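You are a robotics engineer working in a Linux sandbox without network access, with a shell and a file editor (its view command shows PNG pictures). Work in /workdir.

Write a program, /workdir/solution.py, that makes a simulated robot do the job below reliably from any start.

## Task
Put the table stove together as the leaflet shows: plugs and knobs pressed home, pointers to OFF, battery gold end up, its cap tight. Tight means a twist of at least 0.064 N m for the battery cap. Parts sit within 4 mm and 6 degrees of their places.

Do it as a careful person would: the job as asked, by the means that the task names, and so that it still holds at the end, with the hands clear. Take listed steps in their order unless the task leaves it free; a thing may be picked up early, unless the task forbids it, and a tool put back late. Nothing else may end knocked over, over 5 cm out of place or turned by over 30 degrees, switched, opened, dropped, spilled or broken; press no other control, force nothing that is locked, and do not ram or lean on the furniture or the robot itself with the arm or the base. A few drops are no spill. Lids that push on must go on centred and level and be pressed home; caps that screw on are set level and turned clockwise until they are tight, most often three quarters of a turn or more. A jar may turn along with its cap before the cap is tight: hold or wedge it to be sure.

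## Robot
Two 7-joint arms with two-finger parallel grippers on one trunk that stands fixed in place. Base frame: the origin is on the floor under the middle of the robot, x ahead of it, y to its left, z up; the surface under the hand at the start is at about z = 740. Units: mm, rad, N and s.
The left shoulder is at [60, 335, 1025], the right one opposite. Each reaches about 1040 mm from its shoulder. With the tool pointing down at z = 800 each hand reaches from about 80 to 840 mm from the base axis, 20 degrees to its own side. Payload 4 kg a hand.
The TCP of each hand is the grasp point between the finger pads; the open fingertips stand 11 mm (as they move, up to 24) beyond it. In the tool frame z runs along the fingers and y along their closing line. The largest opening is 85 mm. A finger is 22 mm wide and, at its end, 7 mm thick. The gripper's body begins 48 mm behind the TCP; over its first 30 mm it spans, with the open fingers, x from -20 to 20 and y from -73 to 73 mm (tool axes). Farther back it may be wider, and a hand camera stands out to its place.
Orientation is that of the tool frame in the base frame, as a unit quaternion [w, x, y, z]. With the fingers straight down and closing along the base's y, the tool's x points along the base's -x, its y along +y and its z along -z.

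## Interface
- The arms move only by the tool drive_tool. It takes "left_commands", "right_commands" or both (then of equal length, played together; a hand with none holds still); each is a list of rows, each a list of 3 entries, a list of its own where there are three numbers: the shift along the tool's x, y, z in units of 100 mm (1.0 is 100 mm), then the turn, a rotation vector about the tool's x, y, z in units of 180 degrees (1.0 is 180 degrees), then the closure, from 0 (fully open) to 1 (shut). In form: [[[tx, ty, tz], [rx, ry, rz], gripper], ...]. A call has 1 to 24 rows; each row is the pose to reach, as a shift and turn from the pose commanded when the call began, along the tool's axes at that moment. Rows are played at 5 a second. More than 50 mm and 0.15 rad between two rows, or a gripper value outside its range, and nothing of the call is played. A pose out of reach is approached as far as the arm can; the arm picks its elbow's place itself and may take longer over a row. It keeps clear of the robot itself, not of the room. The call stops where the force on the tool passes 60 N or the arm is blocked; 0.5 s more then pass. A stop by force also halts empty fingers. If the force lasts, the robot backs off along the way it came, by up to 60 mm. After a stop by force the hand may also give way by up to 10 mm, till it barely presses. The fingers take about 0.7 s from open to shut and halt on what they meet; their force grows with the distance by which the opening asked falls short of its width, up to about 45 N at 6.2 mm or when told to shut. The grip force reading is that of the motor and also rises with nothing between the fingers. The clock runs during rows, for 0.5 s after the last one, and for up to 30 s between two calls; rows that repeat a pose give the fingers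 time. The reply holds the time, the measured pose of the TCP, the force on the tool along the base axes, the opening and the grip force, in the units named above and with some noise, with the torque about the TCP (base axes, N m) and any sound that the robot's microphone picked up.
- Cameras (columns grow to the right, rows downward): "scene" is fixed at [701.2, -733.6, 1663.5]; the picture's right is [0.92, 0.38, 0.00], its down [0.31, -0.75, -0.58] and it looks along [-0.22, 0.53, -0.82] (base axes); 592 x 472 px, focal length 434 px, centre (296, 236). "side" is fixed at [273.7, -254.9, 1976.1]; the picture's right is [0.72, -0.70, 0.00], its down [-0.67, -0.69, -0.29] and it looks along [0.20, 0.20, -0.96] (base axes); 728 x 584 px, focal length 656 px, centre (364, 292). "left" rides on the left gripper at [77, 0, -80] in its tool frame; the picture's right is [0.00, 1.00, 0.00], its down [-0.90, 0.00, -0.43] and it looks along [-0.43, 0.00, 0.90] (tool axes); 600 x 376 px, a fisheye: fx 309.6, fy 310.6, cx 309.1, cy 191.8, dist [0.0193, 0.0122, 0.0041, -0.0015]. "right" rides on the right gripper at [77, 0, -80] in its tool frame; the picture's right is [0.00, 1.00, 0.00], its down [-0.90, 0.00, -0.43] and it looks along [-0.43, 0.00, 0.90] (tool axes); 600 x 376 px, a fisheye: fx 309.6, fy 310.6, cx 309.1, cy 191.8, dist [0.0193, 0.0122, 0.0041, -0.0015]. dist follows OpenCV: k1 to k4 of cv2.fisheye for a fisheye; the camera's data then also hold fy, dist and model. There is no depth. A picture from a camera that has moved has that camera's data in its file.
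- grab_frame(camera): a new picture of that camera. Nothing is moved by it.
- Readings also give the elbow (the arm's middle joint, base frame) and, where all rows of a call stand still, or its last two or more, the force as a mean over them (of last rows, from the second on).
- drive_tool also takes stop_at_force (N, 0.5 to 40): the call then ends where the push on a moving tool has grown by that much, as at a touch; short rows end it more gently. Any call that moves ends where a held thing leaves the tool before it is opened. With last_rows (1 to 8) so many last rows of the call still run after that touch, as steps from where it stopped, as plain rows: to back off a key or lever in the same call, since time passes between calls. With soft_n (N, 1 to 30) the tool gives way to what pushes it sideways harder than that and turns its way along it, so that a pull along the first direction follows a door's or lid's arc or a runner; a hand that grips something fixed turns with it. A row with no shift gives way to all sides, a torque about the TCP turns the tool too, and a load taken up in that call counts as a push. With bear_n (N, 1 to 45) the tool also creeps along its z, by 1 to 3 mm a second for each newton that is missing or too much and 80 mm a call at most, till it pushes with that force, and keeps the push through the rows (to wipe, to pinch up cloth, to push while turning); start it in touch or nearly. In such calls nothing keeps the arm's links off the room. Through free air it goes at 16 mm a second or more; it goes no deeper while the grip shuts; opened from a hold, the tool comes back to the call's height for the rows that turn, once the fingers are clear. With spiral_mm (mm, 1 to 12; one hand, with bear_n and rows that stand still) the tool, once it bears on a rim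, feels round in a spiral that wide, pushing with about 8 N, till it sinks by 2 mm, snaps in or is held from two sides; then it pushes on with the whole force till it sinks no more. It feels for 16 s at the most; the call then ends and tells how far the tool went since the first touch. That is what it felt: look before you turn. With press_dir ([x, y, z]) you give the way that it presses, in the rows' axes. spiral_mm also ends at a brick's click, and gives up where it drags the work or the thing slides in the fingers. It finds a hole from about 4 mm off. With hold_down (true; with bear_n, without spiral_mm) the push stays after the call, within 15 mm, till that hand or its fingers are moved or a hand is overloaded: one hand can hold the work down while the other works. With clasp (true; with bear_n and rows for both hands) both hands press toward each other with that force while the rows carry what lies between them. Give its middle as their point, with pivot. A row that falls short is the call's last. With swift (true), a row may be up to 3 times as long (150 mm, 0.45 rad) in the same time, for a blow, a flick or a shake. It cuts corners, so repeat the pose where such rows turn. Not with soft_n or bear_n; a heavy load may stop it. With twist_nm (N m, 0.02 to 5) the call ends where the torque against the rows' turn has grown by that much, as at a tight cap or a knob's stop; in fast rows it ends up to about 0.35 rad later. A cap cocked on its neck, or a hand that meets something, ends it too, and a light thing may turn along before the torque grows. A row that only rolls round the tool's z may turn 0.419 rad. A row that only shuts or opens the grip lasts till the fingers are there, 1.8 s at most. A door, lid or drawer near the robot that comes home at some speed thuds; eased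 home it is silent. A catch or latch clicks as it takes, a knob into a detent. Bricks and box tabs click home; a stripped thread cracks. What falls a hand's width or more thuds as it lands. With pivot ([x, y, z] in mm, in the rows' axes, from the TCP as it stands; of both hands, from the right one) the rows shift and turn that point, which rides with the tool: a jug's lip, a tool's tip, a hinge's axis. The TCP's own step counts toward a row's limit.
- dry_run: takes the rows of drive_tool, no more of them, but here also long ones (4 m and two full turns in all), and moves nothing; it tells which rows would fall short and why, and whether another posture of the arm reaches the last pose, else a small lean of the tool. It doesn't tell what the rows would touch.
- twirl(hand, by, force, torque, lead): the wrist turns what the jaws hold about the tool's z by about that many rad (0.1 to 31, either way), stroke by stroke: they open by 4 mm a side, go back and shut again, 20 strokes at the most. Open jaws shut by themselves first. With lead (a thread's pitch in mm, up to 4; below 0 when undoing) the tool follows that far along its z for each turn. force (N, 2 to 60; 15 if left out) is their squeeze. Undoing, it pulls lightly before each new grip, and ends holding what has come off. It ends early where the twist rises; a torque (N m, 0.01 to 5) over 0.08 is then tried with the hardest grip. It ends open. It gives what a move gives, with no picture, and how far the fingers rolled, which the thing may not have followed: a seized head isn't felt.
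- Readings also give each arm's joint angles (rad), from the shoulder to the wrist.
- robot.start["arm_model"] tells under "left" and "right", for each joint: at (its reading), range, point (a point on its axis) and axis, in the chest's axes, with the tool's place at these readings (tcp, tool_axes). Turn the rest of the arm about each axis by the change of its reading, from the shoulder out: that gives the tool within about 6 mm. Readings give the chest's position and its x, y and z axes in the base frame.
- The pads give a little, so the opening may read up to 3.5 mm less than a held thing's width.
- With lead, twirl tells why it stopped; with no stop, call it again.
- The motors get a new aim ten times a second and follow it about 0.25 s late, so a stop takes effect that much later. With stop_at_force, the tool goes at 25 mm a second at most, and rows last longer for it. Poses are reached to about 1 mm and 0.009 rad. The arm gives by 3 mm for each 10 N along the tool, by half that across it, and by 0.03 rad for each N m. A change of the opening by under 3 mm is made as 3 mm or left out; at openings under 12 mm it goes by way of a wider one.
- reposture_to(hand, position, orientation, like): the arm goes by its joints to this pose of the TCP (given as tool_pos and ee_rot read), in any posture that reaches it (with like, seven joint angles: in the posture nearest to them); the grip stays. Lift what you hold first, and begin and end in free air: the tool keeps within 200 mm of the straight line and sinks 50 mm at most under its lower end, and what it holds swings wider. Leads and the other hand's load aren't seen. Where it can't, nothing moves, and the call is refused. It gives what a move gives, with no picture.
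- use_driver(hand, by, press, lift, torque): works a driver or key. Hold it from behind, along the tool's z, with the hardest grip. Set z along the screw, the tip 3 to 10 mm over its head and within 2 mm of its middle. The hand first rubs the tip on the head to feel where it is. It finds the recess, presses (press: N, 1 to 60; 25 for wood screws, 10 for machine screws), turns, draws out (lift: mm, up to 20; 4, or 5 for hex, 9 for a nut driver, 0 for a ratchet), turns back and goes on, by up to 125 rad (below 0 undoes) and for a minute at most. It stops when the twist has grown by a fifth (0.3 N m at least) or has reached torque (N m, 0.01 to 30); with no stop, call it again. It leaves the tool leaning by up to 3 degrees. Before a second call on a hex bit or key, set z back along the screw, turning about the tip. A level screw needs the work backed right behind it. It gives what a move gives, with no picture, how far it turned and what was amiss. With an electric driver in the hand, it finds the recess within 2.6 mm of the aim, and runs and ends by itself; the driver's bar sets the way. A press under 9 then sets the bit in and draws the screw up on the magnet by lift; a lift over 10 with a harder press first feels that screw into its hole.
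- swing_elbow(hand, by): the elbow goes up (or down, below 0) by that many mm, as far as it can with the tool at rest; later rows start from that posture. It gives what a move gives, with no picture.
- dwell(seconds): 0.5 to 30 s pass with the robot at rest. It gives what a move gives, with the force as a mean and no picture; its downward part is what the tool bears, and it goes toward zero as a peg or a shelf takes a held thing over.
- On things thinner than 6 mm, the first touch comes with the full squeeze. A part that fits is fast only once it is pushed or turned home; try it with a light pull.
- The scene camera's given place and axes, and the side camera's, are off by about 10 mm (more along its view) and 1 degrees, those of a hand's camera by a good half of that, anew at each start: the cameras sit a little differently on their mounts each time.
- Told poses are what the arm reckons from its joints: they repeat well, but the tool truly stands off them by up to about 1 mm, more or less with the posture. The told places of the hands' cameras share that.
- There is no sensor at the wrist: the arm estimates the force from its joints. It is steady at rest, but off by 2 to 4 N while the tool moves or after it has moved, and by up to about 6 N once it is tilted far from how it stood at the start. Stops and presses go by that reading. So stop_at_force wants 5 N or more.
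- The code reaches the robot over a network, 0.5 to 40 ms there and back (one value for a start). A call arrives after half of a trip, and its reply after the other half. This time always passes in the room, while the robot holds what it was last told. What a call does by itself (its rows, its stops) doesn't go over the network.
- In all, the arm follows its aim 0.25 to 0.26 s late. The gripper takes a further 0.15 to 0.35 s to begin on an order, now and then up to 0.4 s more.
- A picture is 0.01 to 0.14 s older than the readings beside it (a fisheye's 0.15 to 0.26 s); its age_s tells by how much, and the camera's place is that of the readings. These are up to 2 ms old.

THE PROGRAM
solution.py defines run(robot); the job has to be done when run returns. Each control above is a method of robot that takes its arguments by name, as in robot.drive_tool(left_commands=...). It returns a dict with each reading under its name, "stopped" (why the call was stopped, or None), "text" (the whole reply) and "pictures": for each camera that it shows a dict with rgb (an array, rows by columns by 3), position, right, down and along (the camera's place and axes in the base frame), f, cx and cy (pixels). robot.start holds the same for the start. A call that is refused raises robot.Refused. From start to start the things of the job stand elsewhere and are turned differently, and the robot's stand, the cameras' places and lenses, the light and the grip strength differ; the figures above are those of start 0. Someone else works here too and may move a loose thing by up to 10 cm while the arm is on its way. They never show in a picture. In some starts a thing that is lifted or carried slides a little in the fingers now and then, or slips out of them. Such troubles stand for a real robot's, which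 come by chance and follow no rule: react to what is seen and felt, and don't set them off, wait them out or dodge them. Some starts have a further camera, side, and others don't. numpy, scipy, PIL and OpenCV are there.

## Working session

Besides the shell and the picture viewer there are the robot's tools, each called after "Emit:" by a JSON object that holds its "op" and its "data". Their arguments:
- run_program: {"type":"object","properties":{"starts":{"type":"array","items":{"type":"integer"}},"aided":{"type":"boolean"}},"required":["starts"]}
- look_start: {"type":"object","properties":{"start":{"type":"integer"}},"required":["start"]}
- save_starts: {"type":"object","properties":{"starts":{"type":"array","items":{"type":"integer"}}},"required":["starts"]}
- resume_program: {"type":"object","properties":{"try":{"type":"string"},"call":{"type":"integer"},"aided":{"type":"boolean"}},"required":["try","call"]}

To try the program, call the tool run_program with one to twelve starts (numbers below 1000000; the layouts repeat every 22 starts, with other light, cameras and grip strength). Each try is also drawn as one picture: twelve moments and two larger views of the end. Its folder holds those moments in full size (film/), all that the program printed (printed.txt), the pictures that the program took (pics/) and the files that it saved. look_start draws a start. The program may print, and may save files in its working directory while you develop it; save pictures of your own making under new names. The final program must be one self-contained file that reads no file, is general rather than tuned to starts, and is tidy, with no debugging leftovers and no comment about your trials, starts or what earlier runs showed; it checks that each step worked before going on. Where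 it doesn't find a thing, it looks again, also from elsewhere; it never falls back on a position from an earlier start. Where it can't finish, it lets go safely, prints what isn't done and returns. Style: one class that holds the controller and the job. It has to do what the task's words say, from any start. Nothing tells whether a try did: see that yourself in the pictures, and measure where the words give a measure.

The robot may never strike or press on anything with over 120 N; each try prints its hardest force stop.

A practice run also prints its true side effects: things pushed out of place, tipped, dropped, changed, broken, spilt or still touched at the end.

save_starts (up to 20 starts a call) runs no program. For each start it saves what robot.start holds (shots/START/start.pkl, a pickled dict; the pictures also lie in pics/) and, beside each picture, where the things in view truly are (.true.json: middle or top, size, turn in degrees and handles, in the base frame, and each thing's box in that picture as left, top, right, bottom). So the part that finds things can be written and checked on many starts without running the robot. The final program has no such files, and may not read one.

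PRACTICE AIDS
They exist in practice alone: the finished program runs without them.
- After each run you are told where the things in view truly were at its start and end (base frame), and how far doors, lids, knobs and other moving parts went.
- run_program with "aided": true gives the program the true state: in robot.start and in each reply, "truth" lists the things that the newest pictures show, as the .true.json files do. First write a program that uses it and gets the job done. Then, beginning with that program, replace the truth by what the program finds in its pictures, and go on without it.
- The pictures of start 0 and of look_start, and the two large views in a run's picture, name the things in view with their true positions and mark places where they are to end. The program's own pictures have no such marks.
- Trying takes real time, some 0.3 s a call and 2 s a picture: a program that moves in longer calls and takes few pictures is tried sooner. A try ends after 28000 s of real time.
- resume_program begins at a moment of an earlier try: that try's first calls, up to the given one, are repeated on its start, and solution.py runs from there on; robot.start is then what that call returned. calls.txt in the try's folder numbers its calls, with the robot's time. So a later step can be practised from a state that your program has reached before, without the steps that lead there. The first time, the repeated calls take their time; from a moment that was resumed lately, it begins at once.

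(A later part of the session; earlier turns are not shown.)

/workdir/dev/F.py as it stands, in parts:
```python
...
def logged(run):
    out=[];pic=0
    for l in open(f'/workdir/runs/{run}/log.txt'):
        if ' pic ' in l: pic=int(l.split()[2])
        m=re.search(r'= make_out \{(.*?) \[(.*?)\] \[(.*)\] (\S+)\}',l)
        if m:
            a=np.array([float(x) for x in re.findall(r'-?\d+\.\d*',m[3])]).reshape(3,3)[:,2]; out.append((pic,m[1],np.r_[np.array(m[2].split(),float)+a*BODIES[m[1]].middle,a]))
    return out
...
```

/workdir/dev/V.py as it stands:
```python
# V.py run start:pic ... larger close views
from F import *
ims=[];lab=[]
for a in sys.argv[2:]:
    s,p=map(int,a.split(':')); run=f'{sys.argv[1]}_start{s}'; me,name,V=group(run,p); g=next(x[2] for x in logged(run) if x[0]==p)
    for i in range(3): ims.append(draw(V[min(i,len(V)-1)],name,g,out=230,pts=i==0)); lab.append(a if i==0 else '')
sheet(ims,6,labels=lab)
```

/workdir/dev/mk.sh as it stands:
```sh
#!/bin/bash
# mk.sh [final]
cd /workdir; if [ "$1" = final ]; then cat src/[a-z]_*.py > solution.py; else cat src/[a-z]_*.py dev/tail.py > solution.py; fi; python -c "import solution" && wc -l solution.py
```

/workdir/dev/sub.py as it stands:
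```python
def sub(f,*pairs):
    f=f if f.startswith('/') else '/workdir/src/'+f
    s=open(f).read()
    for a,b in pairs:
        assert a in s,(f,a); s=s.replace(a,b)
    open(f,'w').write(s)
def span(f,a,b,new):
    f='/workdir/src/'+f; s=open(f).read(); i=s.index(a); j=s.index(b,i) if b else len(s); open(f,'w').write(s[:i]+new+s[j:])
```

Emit:
{"op": "run_program", "data": {"starts": [22,23,27,30,33], "aided": true}}

```text
start 22: the program ran to its end; ended at 1836 s after 778 calls; force stops 0; side effects: none; picture: runs/029_start22/film.png
truly, at the start (base frame, mm): table stove middle [496.0, 60.0, 789.0], turned -90.0 degrees; burner throat middle [694.0, 85.0, 754.0], turned 167.0 degrees; drip tray middle [355.0, 509.0, 746.0], turned -14.0 degrees; big burner head middle [733.0, 400.0, 751.0], turned -159.0 degrees; big burner cap middle [715.0, 248.0, 746.0], turned -19.0 degrees; round pan rest middle [553.0, 423.0, 772.0], turned -87.0 degrees; chrome knob ring middle [251.0, 77.0, 743.0], turned -102.0 degrees; burner throat middle [683.0, -137.0, 754.0], turned -136.0 degrees; drip tray middle [360.0, -325.0, 746.0], turned 96.0 degrees; small burner head middle [694.0, -49.0, 751.0], turned -35.0 degrees; small burner cap middle [742.0, -255.0, 746.0], turned -8.0 degrees; round pan rest middle [602.0, -426.0, 772.0], turned 149.0 degrees; chrome knob ring middle [286.0, -91.0, 743.0], turned 96.0 degrees; simmer cap middle [685.0, 144.0, 749.0], turned -131.0 degrees; ignition battery middle [323.0, 205.0, 765.0], turned -131.0 degrees; spark plug middle [317.0, 86.0, 770.0], turned -89.0 degrees
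truly, at the end (base frame, mm): 
Mishap: dropped drip tray.
Mishap: the left hand was stopped: stopped in row 4 (left hand): the held thing left the tool; the commanded pose is now the measured one.
Mishap: dropped small head.
Mishap: dropped chrome ring.
Mishap: dropped chrome ring.
Mishap: the right hand was stopped: stopped in row 4 (right hand): the held thing left the tool; the commanded pose is now the measured one.
Stopped, since no chrome ring was found. Not done: chrome ring, knob, knob, battery, battery cap.

start 23: the program ran to its end; ended at 1494 s after 680 calls; force stops 0; side effects: none; picture: runs/029_start23/film.png
truly, at the start (base frame, mm): table stove middle [545.0, 18.0, 789.0], turned -90.0 degrees; burner throat middle [777.0, 310.0, 754.0], turned -175.0 degrees; drip tray middle [376.0, 559.0, 746.0], turned 169.0 degrees; big burner head middle [746.0, 185.0, 751.0], turned 88.0 degrees; big burner cap middle [773.0, 14.0, 746.0], turned 126.0 degrees; round pan rest middle [671.0, 470.0, 772.0], turned 101.0 degrees; chrome knob ring middle [495.0, 400.0, 743.0], turned -131.0 degrees; burner throat middle [788.0, -91.0, 754.0], turned -88.0 degrees; drip tray middle [470.0, -363.0, 746.0], turned -11.0 degrees; small burner head middle [810.0, -170.0, 751.0], turned -94.0 degrees; small burner cap middle [735.0, -224.0, 746.0], turned 10.0 degrees; round pan rest middle [740.0, -431.0, 772.0], turned 31.0 degrees; chrome knob ring middle [366.0, -118.0, 743.0], turned 119.0 degrees; simmer cap middle [743.0, 92.0, 749.0], turned -94.0 degrees; ignition battery middle [388.0, 202.0, 765.0], turned -87.0 degrees; spark plug middle [330.0, 148.0, 770.0], turned -92.0 degrees
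truly, at the end (base frame, mm): table stove middle [545.0, 18.0, 789.0], turned -90.0 degrees; burner throat middle [576.0, 150.0, 816.0], turned 170.0 degrees; drip tray middle [575.0, 151.0, 808.0], turned 106.0 degrees; big burner head middle [577.0, 150.0, 831.0], turned 88.0 degrees; big burner cap middle [577.0, 150.0, 843.0], turned 144.0 degrees; round pan rest middle [577.0, 151.0, 834.0], turned 0.0 degrees; chrome knob ring middle [448.0, 76.0, 805.0], turned 168.0 degrees; burner throat middle [575.0, -89.0, 816.0], turned -74.0 degrees; drip tray middle [575.0, -90.0, 808.0], turned 19.0 degrees; small burner head middle [576.0, -89.0, 831.0], turned -80.0 degrees; small burner cap middle [576.0, -89.0, 843.0], turned 25.0 degrees; round pan rest middle [576.0, -89.0, 834.0], turned 90.0 degrees; chrome knob ring middle [447.0, -14.0, 805.0], turned -109.0 degrees; simmer cap middle [576.0, 151.0, 850.0], turned -94.0 degrees; ignition battery middle [449.0, -149.0, 809.0], turned -49.0 degrees; spark plug middle [617.0, -90.0, 809.0], turned -158.0 degrees
Mishap: dropped spark plug.
Mishap: dropped chrome ring.
Mishap: dropped chrome ring.
Mishap: dropped knob.
The stove is put together.

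start 27: the program ran to its end; ended at 1043 s after 415 calls; force stops 0; side effects: none; picture: runs/029_start27/film.png
truly, at the start (base frame, mm): table stove middle [480.0, 30.0, 789.0], turned -90.0 degrees; burner throat middle [714.0, 56.0, 754.0], turned 15.0 degrees; drip tray middle [342.0, 458.0, 746.0], turned -108.0 degrees; big burner head middle [681.0, 179.0, 751.0], turned -99.0 degrees; big burner cap middle [695.0, 312.0, 746.0], turned -69.0 degrees; round pan rest middle [605.0, 491.0, 772.0], turned -76.0 degrees; chrome knob ring middle [286.0, 167.0, 743.0], turned -88.0 degrees; burner throat middle [776.0, -188.0, 754.0], turned -160.0 degrees; drip tray middle [276.0, -324.0, 746.0], turned 177.0 degrees; small burner head middle [683.0, -151.0, 751.0], turned 126.0 degrees; small burner cap middle [671.0, -314.0, 746.0], turned -18.0 degrees; round pan rest middle [520.0, -368.0, 772.0], turned -99.0 degrees; chrome knob ring middle [296.0, -103.0, 743.0], turned 113.0 degrees; simmer cap middle [772.0, 333.0, 749.0], turned -70.0 degrees; ignition battery middle [268.0, 338.0, 765.0], turned 81.0 degrees; spark plug middle [297.0, 85.0, 770.0], turned -89.0 degrees
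truly, at the end (base frame, mm): table stove middle [480.0, 30.0, 789.0], turned -90.0 degrees; burner throat middle [510.0, 162.0, 816.0], turned 30.0 degrees; drip tray middle [342.0, 458.0, 746.0], turned -108.0 degrees; big burner head middle [681.0, 179.0, 751.0], turned -99.0 degrees; big burner cap middle [695.0, 312.0, 746.0], turned -69.0 degrees; round pan rest middle [605.0, 491.0, 772.0], turned -76.0 degrees; chrome knob ring middle [286.0, 167.0, 743.0], turned -88.0 degrees; burner throat middle [511.0, -77.0, 816.0], turned 29.0 degrees; drip tray middle [276.0, -324.0, 746.0], turned 177.0 degrees; small burner head middle [622.0, -229.0, 751.0], turned 126.0 degrees; small burner cap middle [671.0, -314.0, 746.0], turned -18.0 degrees; round pan rest middle [520.0, -368.0, 772.0], turned -99.0 degrees; chrome knob ring middle [296.0, -103.0, 743.0], turned 113.0 degrees; simmer cap middle [772.0, 333.0, 749.0], turned -70.0 degrees; ignition battery middle [268.0, 338.0, 765.0], turned 81.0 degrees; spark plug middle [530.0, -112.0, 806.0], turned -75.0 degrees
Mishap: dropped throat.
Mishap: dropped spark plug.
Stopped, since no spark plug was found. Not done: spark plug, drip tray, drip tray, big head, small head, big cap, small cap, simmer cap, pan rest, pan rest, chrome ring, chrome ring, knob, knob, battery, battery cap.

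start 30: the program ran to its end; ended at 1046 s after 458 calls; force stops 0; side effects: none; picture: runs/029_start30/film.png
truly, at the start (base frame, mm): table stove middle [540.0, 87.0, 789.0], turned -90.0 degrees; burner throat middle [835.0, 418.0, 754.0], turned -136.0 degrees; drip tray middle [375.0, 545.0, 746.0], turned -3.0 degrees; big burner head middle [751.0, 281.0, 751.0], turned 169.0 degrees; big burner cap middle [705.0, 430.0, 746.0], turned -20.0 degrees; round pan rest middle [560.0, 484.0, 772.0], turned -89.0 degrees; chrome knob ring middle [366.0, 219.0, 743.0], turned -2.0 degrees; burner throat middle [815.0, 65.0, 754.0], turned 17.0 degrees; drip tray middle [402.0, -351.0, 746.0], turned -174.0 degrees; small burner head middle [541.0, -221.0, 751.0], turned -8.0 degrees; small burner cap middle [769.0, -109.0, 746.0], turned -113.0 degrees; round pan rest middle [836.0, -273.0, 772.0], turned 168.0 degrees; chrome knob ring middle [355.0, -78.0, 743.0], turned -118.0 degrees; simmer cap middle [773.0, 189.0, 749.0], turned -55.0 degrees; ignition battery middle [299.0, 136.0, 765.0], turned -41.0 degrees; spark plug middle [367.0, 146.0, 770.0], turned -86.0 degrees
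truly, at the end (base frame, mm): table stove middle [540.0, 87.0, 789.0], turned -90.0 degrees; burner throat middle [570.0, 220.0, 816.0], turned -151.0 degrees; drip tray middle [569.0, 220.0, 808.0], turned -46.0 degrees; big burner head middle [527.0, -253.0, 752.0], turned 125.0 degrees; big burner cap middle [705.0, 430.0, 746.0], turned -20.0 degrees; round pan rest middle [560.0, 484.0, 772.0], turned -89.0 degrees; chrome knob ring middle [366.0, 219.0, 743.0], turned -2.0 degrees; burner throat middle [570.0, -20.0, 816.0], turned 3.0 degrees; drip tray middle [570.0, -19.0, 808.0], turned 174.0 degrees; small burner head middle [556.0, -177.0, 751.0], turned 5.0 degrees; small burner cap middle [769.0, -109.0, 746.0], turned -113.0 degrees; round pan rest middle [836.0, -273.0, 772.0], turned 168.0 degrees; chrome knob ring middle [355.0, -78.0, 743.0], turned -118.0 degrees; simmer cap middle [773.0, 189.0, 749.0], turned -55.0 degrees; ignition battery middle [299.0, 136.0, 765.0], turned -41.0 degrees; spark plug middle [613.0, -20.0, 809.0], turned -26.0 degrees
Mishap: the left hand was stopped: stopped in row 9 (left hand): the held thing left the tool; the commanded pose is now the measured one.
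Mishap: the right hand was stopped: stopped in row 8 (right hand): the held thing left the tool; the commanded pose is now the measured one.
Stopped, since no big head was found. Not done: big head, small head, big cap, small cap, simmer cap, pan rest, pan rest, chrome ring, chrome ring, knob, knob, battery, battery cap.

start 33: the program ran to its end; ended at 2220 s after 973 calls; force stops 0; side effects: none; picture: runs/029_start33/film.png
truly, at the start (base frame, mm): table stove middle [490.0, -62.0, 789.0], turned -90.0 degrees; burner throat middle [618.0, 242.0, 754.0], turned 170.0 degrees; drip tray middle [422.0, 352.0, 746.0], turned 44.0 degrees; big burner head middle [749.0, 70.0, 751.0], turned -95.0 degrees; big burner cap middle [751.0, 202.0, 746.0], turned -29.0 degrees; round pan rest middle [669.0, 406.0, 772.0], turned -37.0 degrees; chrome knob ring middle [280.0, 75.0, 743.0], turned -104.0 degrees; burner throat middle [720.0, -72.0, 754.0], turned -146.0 degrees; drip tray middle [364.0, -475.0, 746.0], turned 100.0 degrees; small burner head middle [718.0, -175.0, 751.0], turned -26.0 degrees; small burner cap middle [712.0, -368.0, 746.0], turned 71.0 degrees; round pan rest middle [558.0, -420.0, 772.0], turned -90.0 degrees; chrome knob ring middle [293.0, -152.0, 743.0], turned -20.0 degrees; simmer cap middle [789.0, -198.0, 749.0], turned -19.0 degrees; ignition battery middle [334.0, 135.0, 765.0], turned 153.0 degrees; spark plug middle [311.0, -4.0, 770.0], turned -93.0 degrees
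truly, at the end (base frame, mm): table stove middle [490.0, -62.0, 789.0], turned -90.0 degrees; burner throat middle [520.0, 71.0, 816.0], turned -161.0 degrees; drip tray middle [519.0, 71.0, 808.0], turned -4.0 degrees; big burner head middle [520.0, 71.0, 831.0], turned -109.0 degrees; big burner cap middle [519.0, 71.0, 843.0], turned -43.0 degrees; round pan rest middle [520.0, 72.0, 834.0], turned 90.0 degrees; chrome knob ring middle [392.0, -5.0, 805.0], turned -120.0 degrees; burner throat middle [520.0, -169.0, 816.0], turned -147.0 degrees; drip tray middle [520.0, -169.0, 808.0], turned 115.0 degrees; small burner head middle [521.0, -169.0, 831.0], turned 12.0 degrees; small burner cap middle [522.0, -169.0, 843.0], turned -23.0 degrees; round pan rest middle [521.0, -169.0, 834.0], turned 0.0 degrees; chrome knob ring middle [392.0, -95.0, 805.0], turned -36.0 degrees; simmer cap middle [519.0, 71.0, 850.0], turned -21.0 degrees; ignition battery middle [395.0, -229.0, 809.0], turned -127.0 degrees; spark plug middle [563.0, -170.0, 809.0], turned -143.0 degrees
Mishap: dropped spark plug.
Mishap: dropped small head.
Mishap: dropped small cap.
Mishap: dropped simmer cap.
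Mishap: dropped pan rest.
Mishap: dropped knob.
Mishap: dropped battery.
Mishap: dropped battery cap.
The stove is put together.
```

```bash
cd /workdir; dev/mk.sh final; rm -rf runs/029*/pics
python dev/sumres.py -a runs/029_start22 | grep "CHROME" | cut -c1-400; python dev/sumres.py -a runs/029_start{27,30} | cut -c1-400; for s in 22 27 30; do echo $s; tac runs/029_start$s/log.txt | sed '/DROP\|held thing left/q' | tac | grep "likely_places\|= make_out" | head -4 | sed 's/\[\[.*\] \[.*\] \[/[/' | cut -c1-170; done
```

```text
1697 solution.py
   CHROME RING @877 T129
   CHROME RING @1025 T150 L c2.2 p-3.14 H R c2.2 p-3.14 H L c2.9 p-3.14 H !!@1297.9'the right hand was stopped: stopped in row 4 (right ha T176 T201 T229 !!@1821.7'no chrome ring was found')
start27 THROAT @113 T30 R c0.6 p-1.57 H
   SPARK PLUG @340 T54 R c20.0 p1.57 H R c20.2 p1.83 H R c21.2 p1.57 H R c21.5 p1.57 H
start30 BIG HEAD @301 T53 L c2.1 p-2.88 H <thud> !!@488.0'the right hand was stopped: stopped in row 8 (right ha T73 T103 T132 !!@1035.3'no big head was found')
22
1349.9   = likely_places ([1018.94  689.66  755.73] [ 955.43 -643.1   760.71] [344.9   40.05 761.39] [457.69 -48.27 828.27] [ 498.16 -117.56  830.02])
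1402.0   = make_out {chrome ring [344.96  49.   763.  ] [344.96  49.   763.     0.07] False 0.47}
1421.0   = make_out {chrome ring [457.8  -25.79 831.66] [457.8  -25.79 831.66   2.83] False 0.46}
1437.5   = make_out {chrome ring [ 514.62 -114.98  823.54] [ 514.62 -114.98  823.54   -1.74] False 0.44}
27
 391.9   = likely_places ([ 527.6  -113.89  808.  ] [ 622.76 -228.51  759.91] [296.31 -86.34 767.1 ] [295.51  56.31 764.27] [ 536.85 -643.87  755.08])
 430.3   = make_out {spark plug [ 506.37 -118.71  806.  ] [ 506.37 -118.71  806.      0.17] False 0.81}
 456.4   = make_out {spark plug [ 506.19 -118.77  806.  ] [ 506.19 -118.77  806.      0.17] False 0.81}
 483.2   = make_out {spark plug [ 506.34 -119.27  806.  ] [ 506.34 -119.27  806.      0.17] False 0.85}
30
 539.3   = likely_places ([ 525.02 -249.86  762.72] [672.65 -54.45 773.74] [ 784.72 -253.14  775.17] [579.66 -31.97 844.67] [674.45  27.16 780.68])
 582.7   = make_out {big head [ 526.07 -247.55  739.66] [ 526.07 -247.55  739.66   -1.53] False 0.27}
 597.6   = make_out {big head [707.76 -40.9  775.  ] [707.76 -40.9  775.     2.33] False 0.11}
 611.6   = make_out {big head [ 758.04 -236.8   775.  ] [ 758.04 -236.8   775.     -0.24] False 0.24}
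```

```bash
cd /workdir/dev; python - <<'E'
from sub import *
sub('/workdir/dev/F.py',(r"\[(.*)\] (\S+)\}',l)",r"\[(\[.*\])\].* (\S+)\}',l)"))
E
cat sumres.py; python V.py 029 30:76 27:57 30:56; grep -B32 "stopped in row 8 (right" ../runs/029_start30/log.txt | head -34 | sed 's/q7 [-0-9.]* //; s/stopped in row.*: //' | grep -v "^ \[\| pic " | cut -c1-160;  grep -B22 "stopped in row 4 (right" ../runs/029_start22/log.txt | head -24 | sed 's/q7 [-0-9.]* //; s/stopped in row.*: //' | grep -v "^ \[\| pic " | cut -c1-160 | tail -9
```

```text
import sys,re,math
# sumres.py run [-a]: rescue story after the last drop (or all)
for d in [a for a in sys.argv[1:] if a[0]!='-']:
    rows=[]; row=None; pic=0
    for l in open(d+'/log.txt'):
        l=re.sub(' +',' ',l.strip()); t=l.split(' ',1)[-1]
        if t.startswith('pic '): pic=t.split()[1]
        if t.startswith('> mount'): name=t[8:]; rows+=[row]*bool(row); row=None
        if row is None and t.startswith('> recover'): row=name.upper()+' @'+l.split()[0].split('.')[0]
        if row is None: continue
        if t.startswith('= likely'): row+=' T%s'%pic
        m=re.match(r'= make_out \{.*? \[(.*?)\] \[(.*)\] (\S+)\}',t)
        if m:
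            f=[round(float(x)) for x in m[1].split()]; a=[float(x) for x in re.findall(r'-?\d+\.\d*',m[2])]
            if float(m[3])>.5 or '-a' not in sys.argv: row+=' | p%s(%d,%d,%d)t%d s%s'%(pic,*f,math.degrees(math.acos(a[8])),m[3].lstrip('0'))
            else: row+='.'
        m=re.match(r'= plan_rescue \{(\S+) (\S+) \[.*?\] \[(.*?)\] \[.*?\] \{\((\S+).*(True|False)',t)
        if m: row+=' %s c%s p%s%s'%(m[2][0].upper(),m[1][:-1],m[4],' H' if m[5]=='True' else '')
        if 'out of reach' in t and t[0]=='.': row+=' REACH'
        if 'thud' in t: row+=' <thud>'
        if t.startswith('!!'): row+=' !!@'+l.split()[0]+t.split('Error(')[-1][:55]
    rows+=[row]*bool(row); print(d[-7:],'\n   '.join(rows if '-a' in sys.argv else rows[-1:]))
 456.3     . r 2  [547.6, -374.1, 760.2] F [-0.1, 0.5, 1.7] w 79.7  
 457.6     . r 4  [547.4, -374.3, 785.0] F [-0.7, 0.5, 1.2] w 79.7  
 459.0     . r 4  [547.6, -373.9, 825.7] F [-0.5, -1.0, 0.5] w 79.7  
 459.0 < stand_up big head [ 548.   -374.    757.25]
 459.0 > look_closely big head
 462.0     . r 12  [473.9, -297.0, 824.7] F [-0.5, 0.4, 0.7] w 85.3  
 464.9     . r 12  [563.4, -374.1, 825.2] F [-1.3, 0.4, 0.0] w 85.3  
 467.9     . r 12  [473.7, -450.7, 824.9] F [-0.1, 0.7, -0.1] w 85.3  
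 467.9   = make_out {big head [ 546.38 -374.27  740.  ] [[1. 0. 0.] [0. 1. 0.] [0. 0. 1.]] [ 546.38 -374.27  740.      0.  ] True 1.11}
 467.9 < look_closely big head {big head [ 546.38 -374.27  740.  ] [[1. 0. 0.]
 467.9 < recover big head False
 467.9 > approach big head
 475.1     . r 9  [489.8, -374.1, 825.6] F [-1.4, -0.7, 1.1] w 85.3  
 475.1   fit approach-bighead [ 546.52 -373.55  740.      0.  ] d [0.14 0.72 0.   0.  ] score 0.65
 476.9     . r 6  [544.4, -373.3, 825.1] F [-2.1, -0.5, -0.3] w 85.3  
 479.5     . r 10 {'stop_at_force': 8} [544.4, -373.7, 784.3] F [-1.2, 0.3, 0.6] w 85.3  
 480.4     . r 2  [544.6, -373.6, 784.6] F [-1.3, 0.3, 0.6] w 85.3  
 480.4   fit approach-bighead [ 547.01 -374.    740.      0.  ] d [ 0.5  -0.45  0.    0.  ] score 0.55
 480.4 < approach big head ({big head [ 546.52 -373.55  740.      0.  ] False  1.00} {right (0.20 0.00) [-1.94  0.   26.08] 0.00 0.79 2.01 70})
 480.4 > take big head
 481.9     . r 5 {'stop_at_force': 8} [544.6, -373.7, 765.6] F [-1.0, 0.0, 0.4] w 85.3  
 484.0     . r 2  [544.3, -373.6, 766.2] F [-1.0, 0.2, 0.6] w 69.7  
 485.5     . r 5  [544.9, -373.4, 789.7] F [-0.2, 0.1, -1.0] w 69.7  
 485.5 > seat big head
 485.5 > aim big head
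 488.0     . r 21  [540.3, -244.8, 883.6] F [-0.7, -0.2, 1.0] w 0.0 STOP thud
 488.0 !! aim big head RuntimeError('the right hand was stopped: the held thing left the tool; the commanded pose is now the measured one')
 146.8     . r 15 {'stop_at_force': 6} [568.9, -48.1, 840.4] F [-1.4, 1.4, 3.6] w 8.4 STOP the force on the tool changed by as much as was asked 
 147.9     . r 2  [568.6, -48.1, 840.1] F [-1.8, 1.4, 2.8] w 16.8  
 149.4     . r 5  [568.5, -48.4, 871.3] F [1.2, 2.2, -0.2] w 16.8  
 149.4 > press spark plug
 151.0     . r 5  [568.6, -48.3, 872.1] F [1.1, 2.4, -0.5] w 16.8  
 152.7     . r 6 {'stop_at_force': 6} [568.9, -48.2, 855.7] F [1.4, 2.1, 2.6] w 16.8  
 154.2     . r 2  [568.9, -48.2, 855.8] F [1.5, 2.0, 2.7] w 2.0  
 155.5     . r 5 {'stop_at_force': 6} [569.0, -48.2, 855.8] F [1.2, 1.8, 1.6] w 2.0 STOP the force on the tool changed by as much as was asked 
--
```

View /workdir/tmp/a.png

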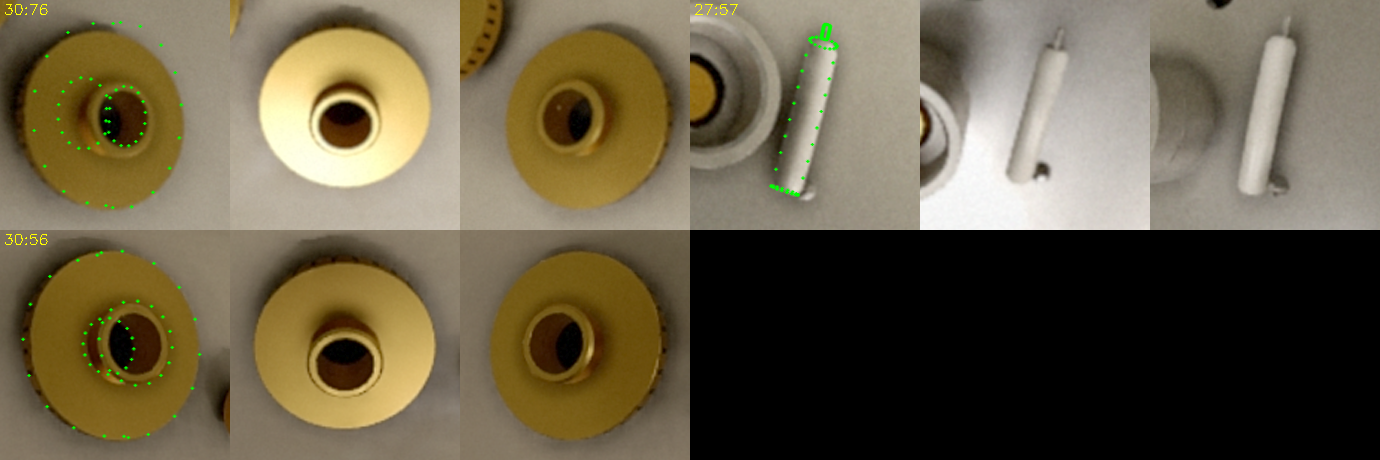

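```bash
cd /workdir; ls; ls src dev runs 2>/dev/null | head -100; wc -l src/*; du -sh /workdir
```

```text
bak
dev
pics
runs
shots
solution.py
src
start0
tmp
dev:
F.py
M.py
T.py
V.py
ba0.py
ba1.py
base.py
bench.py
cal.pkl
e1.py
e2.py
e3.py
e4.py
e5.py
e6.py
e7.py
e8.py
e9.py
ed.py
ex.py
fing.py
fit.py
geo.py
lab.txt
m7.npy
m7b.npy
meas1.py
mk.sh
mkdrop.sh
mkslip.sh
q.py
q2.py
resume.py
seg0.py
slips.py
sol.py
sub.py
sumdrop.py
sumlog.py
sumres.py
t1.py
t10.py
t11.py
t12.py
t13.py
t14.py
t15.py
t16.py
t17.py
t18.py
t19.py
t2.py
t20.py
t21.py
t3.py
t4.py
t5.py
t6.py
t7.py
t8.py
t9.py
tail.py
widths.py
x_drop.py
x_slip.py

runs:
019_start12
019_start13
019_start14
019_start15
019_start16
019_start18
019_start19
019_start20
019_start21
019_start22
019_start3
019_start7
020_start14
020_start15
020_start19
021_start14
022_start40
022_start41
022_start42
022_start43
022_start44
022_start45
022_start46
022_start47
022_start48
022_start49
022_start50
022_start51
023_start0
023_start1
023_start2
023_start4
   28 src/a_head.py
  193 src/b_geo.py
  113 src/c_kinds.py
  229 src/d_find.py
  154 src/e_plan.py
  246 src/f_fallen.py
  275 src/g_ctrl.py
  127 src/h_rescue.py
  332 src/i_job.py
 1697 total
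1.5G	/workdir
```

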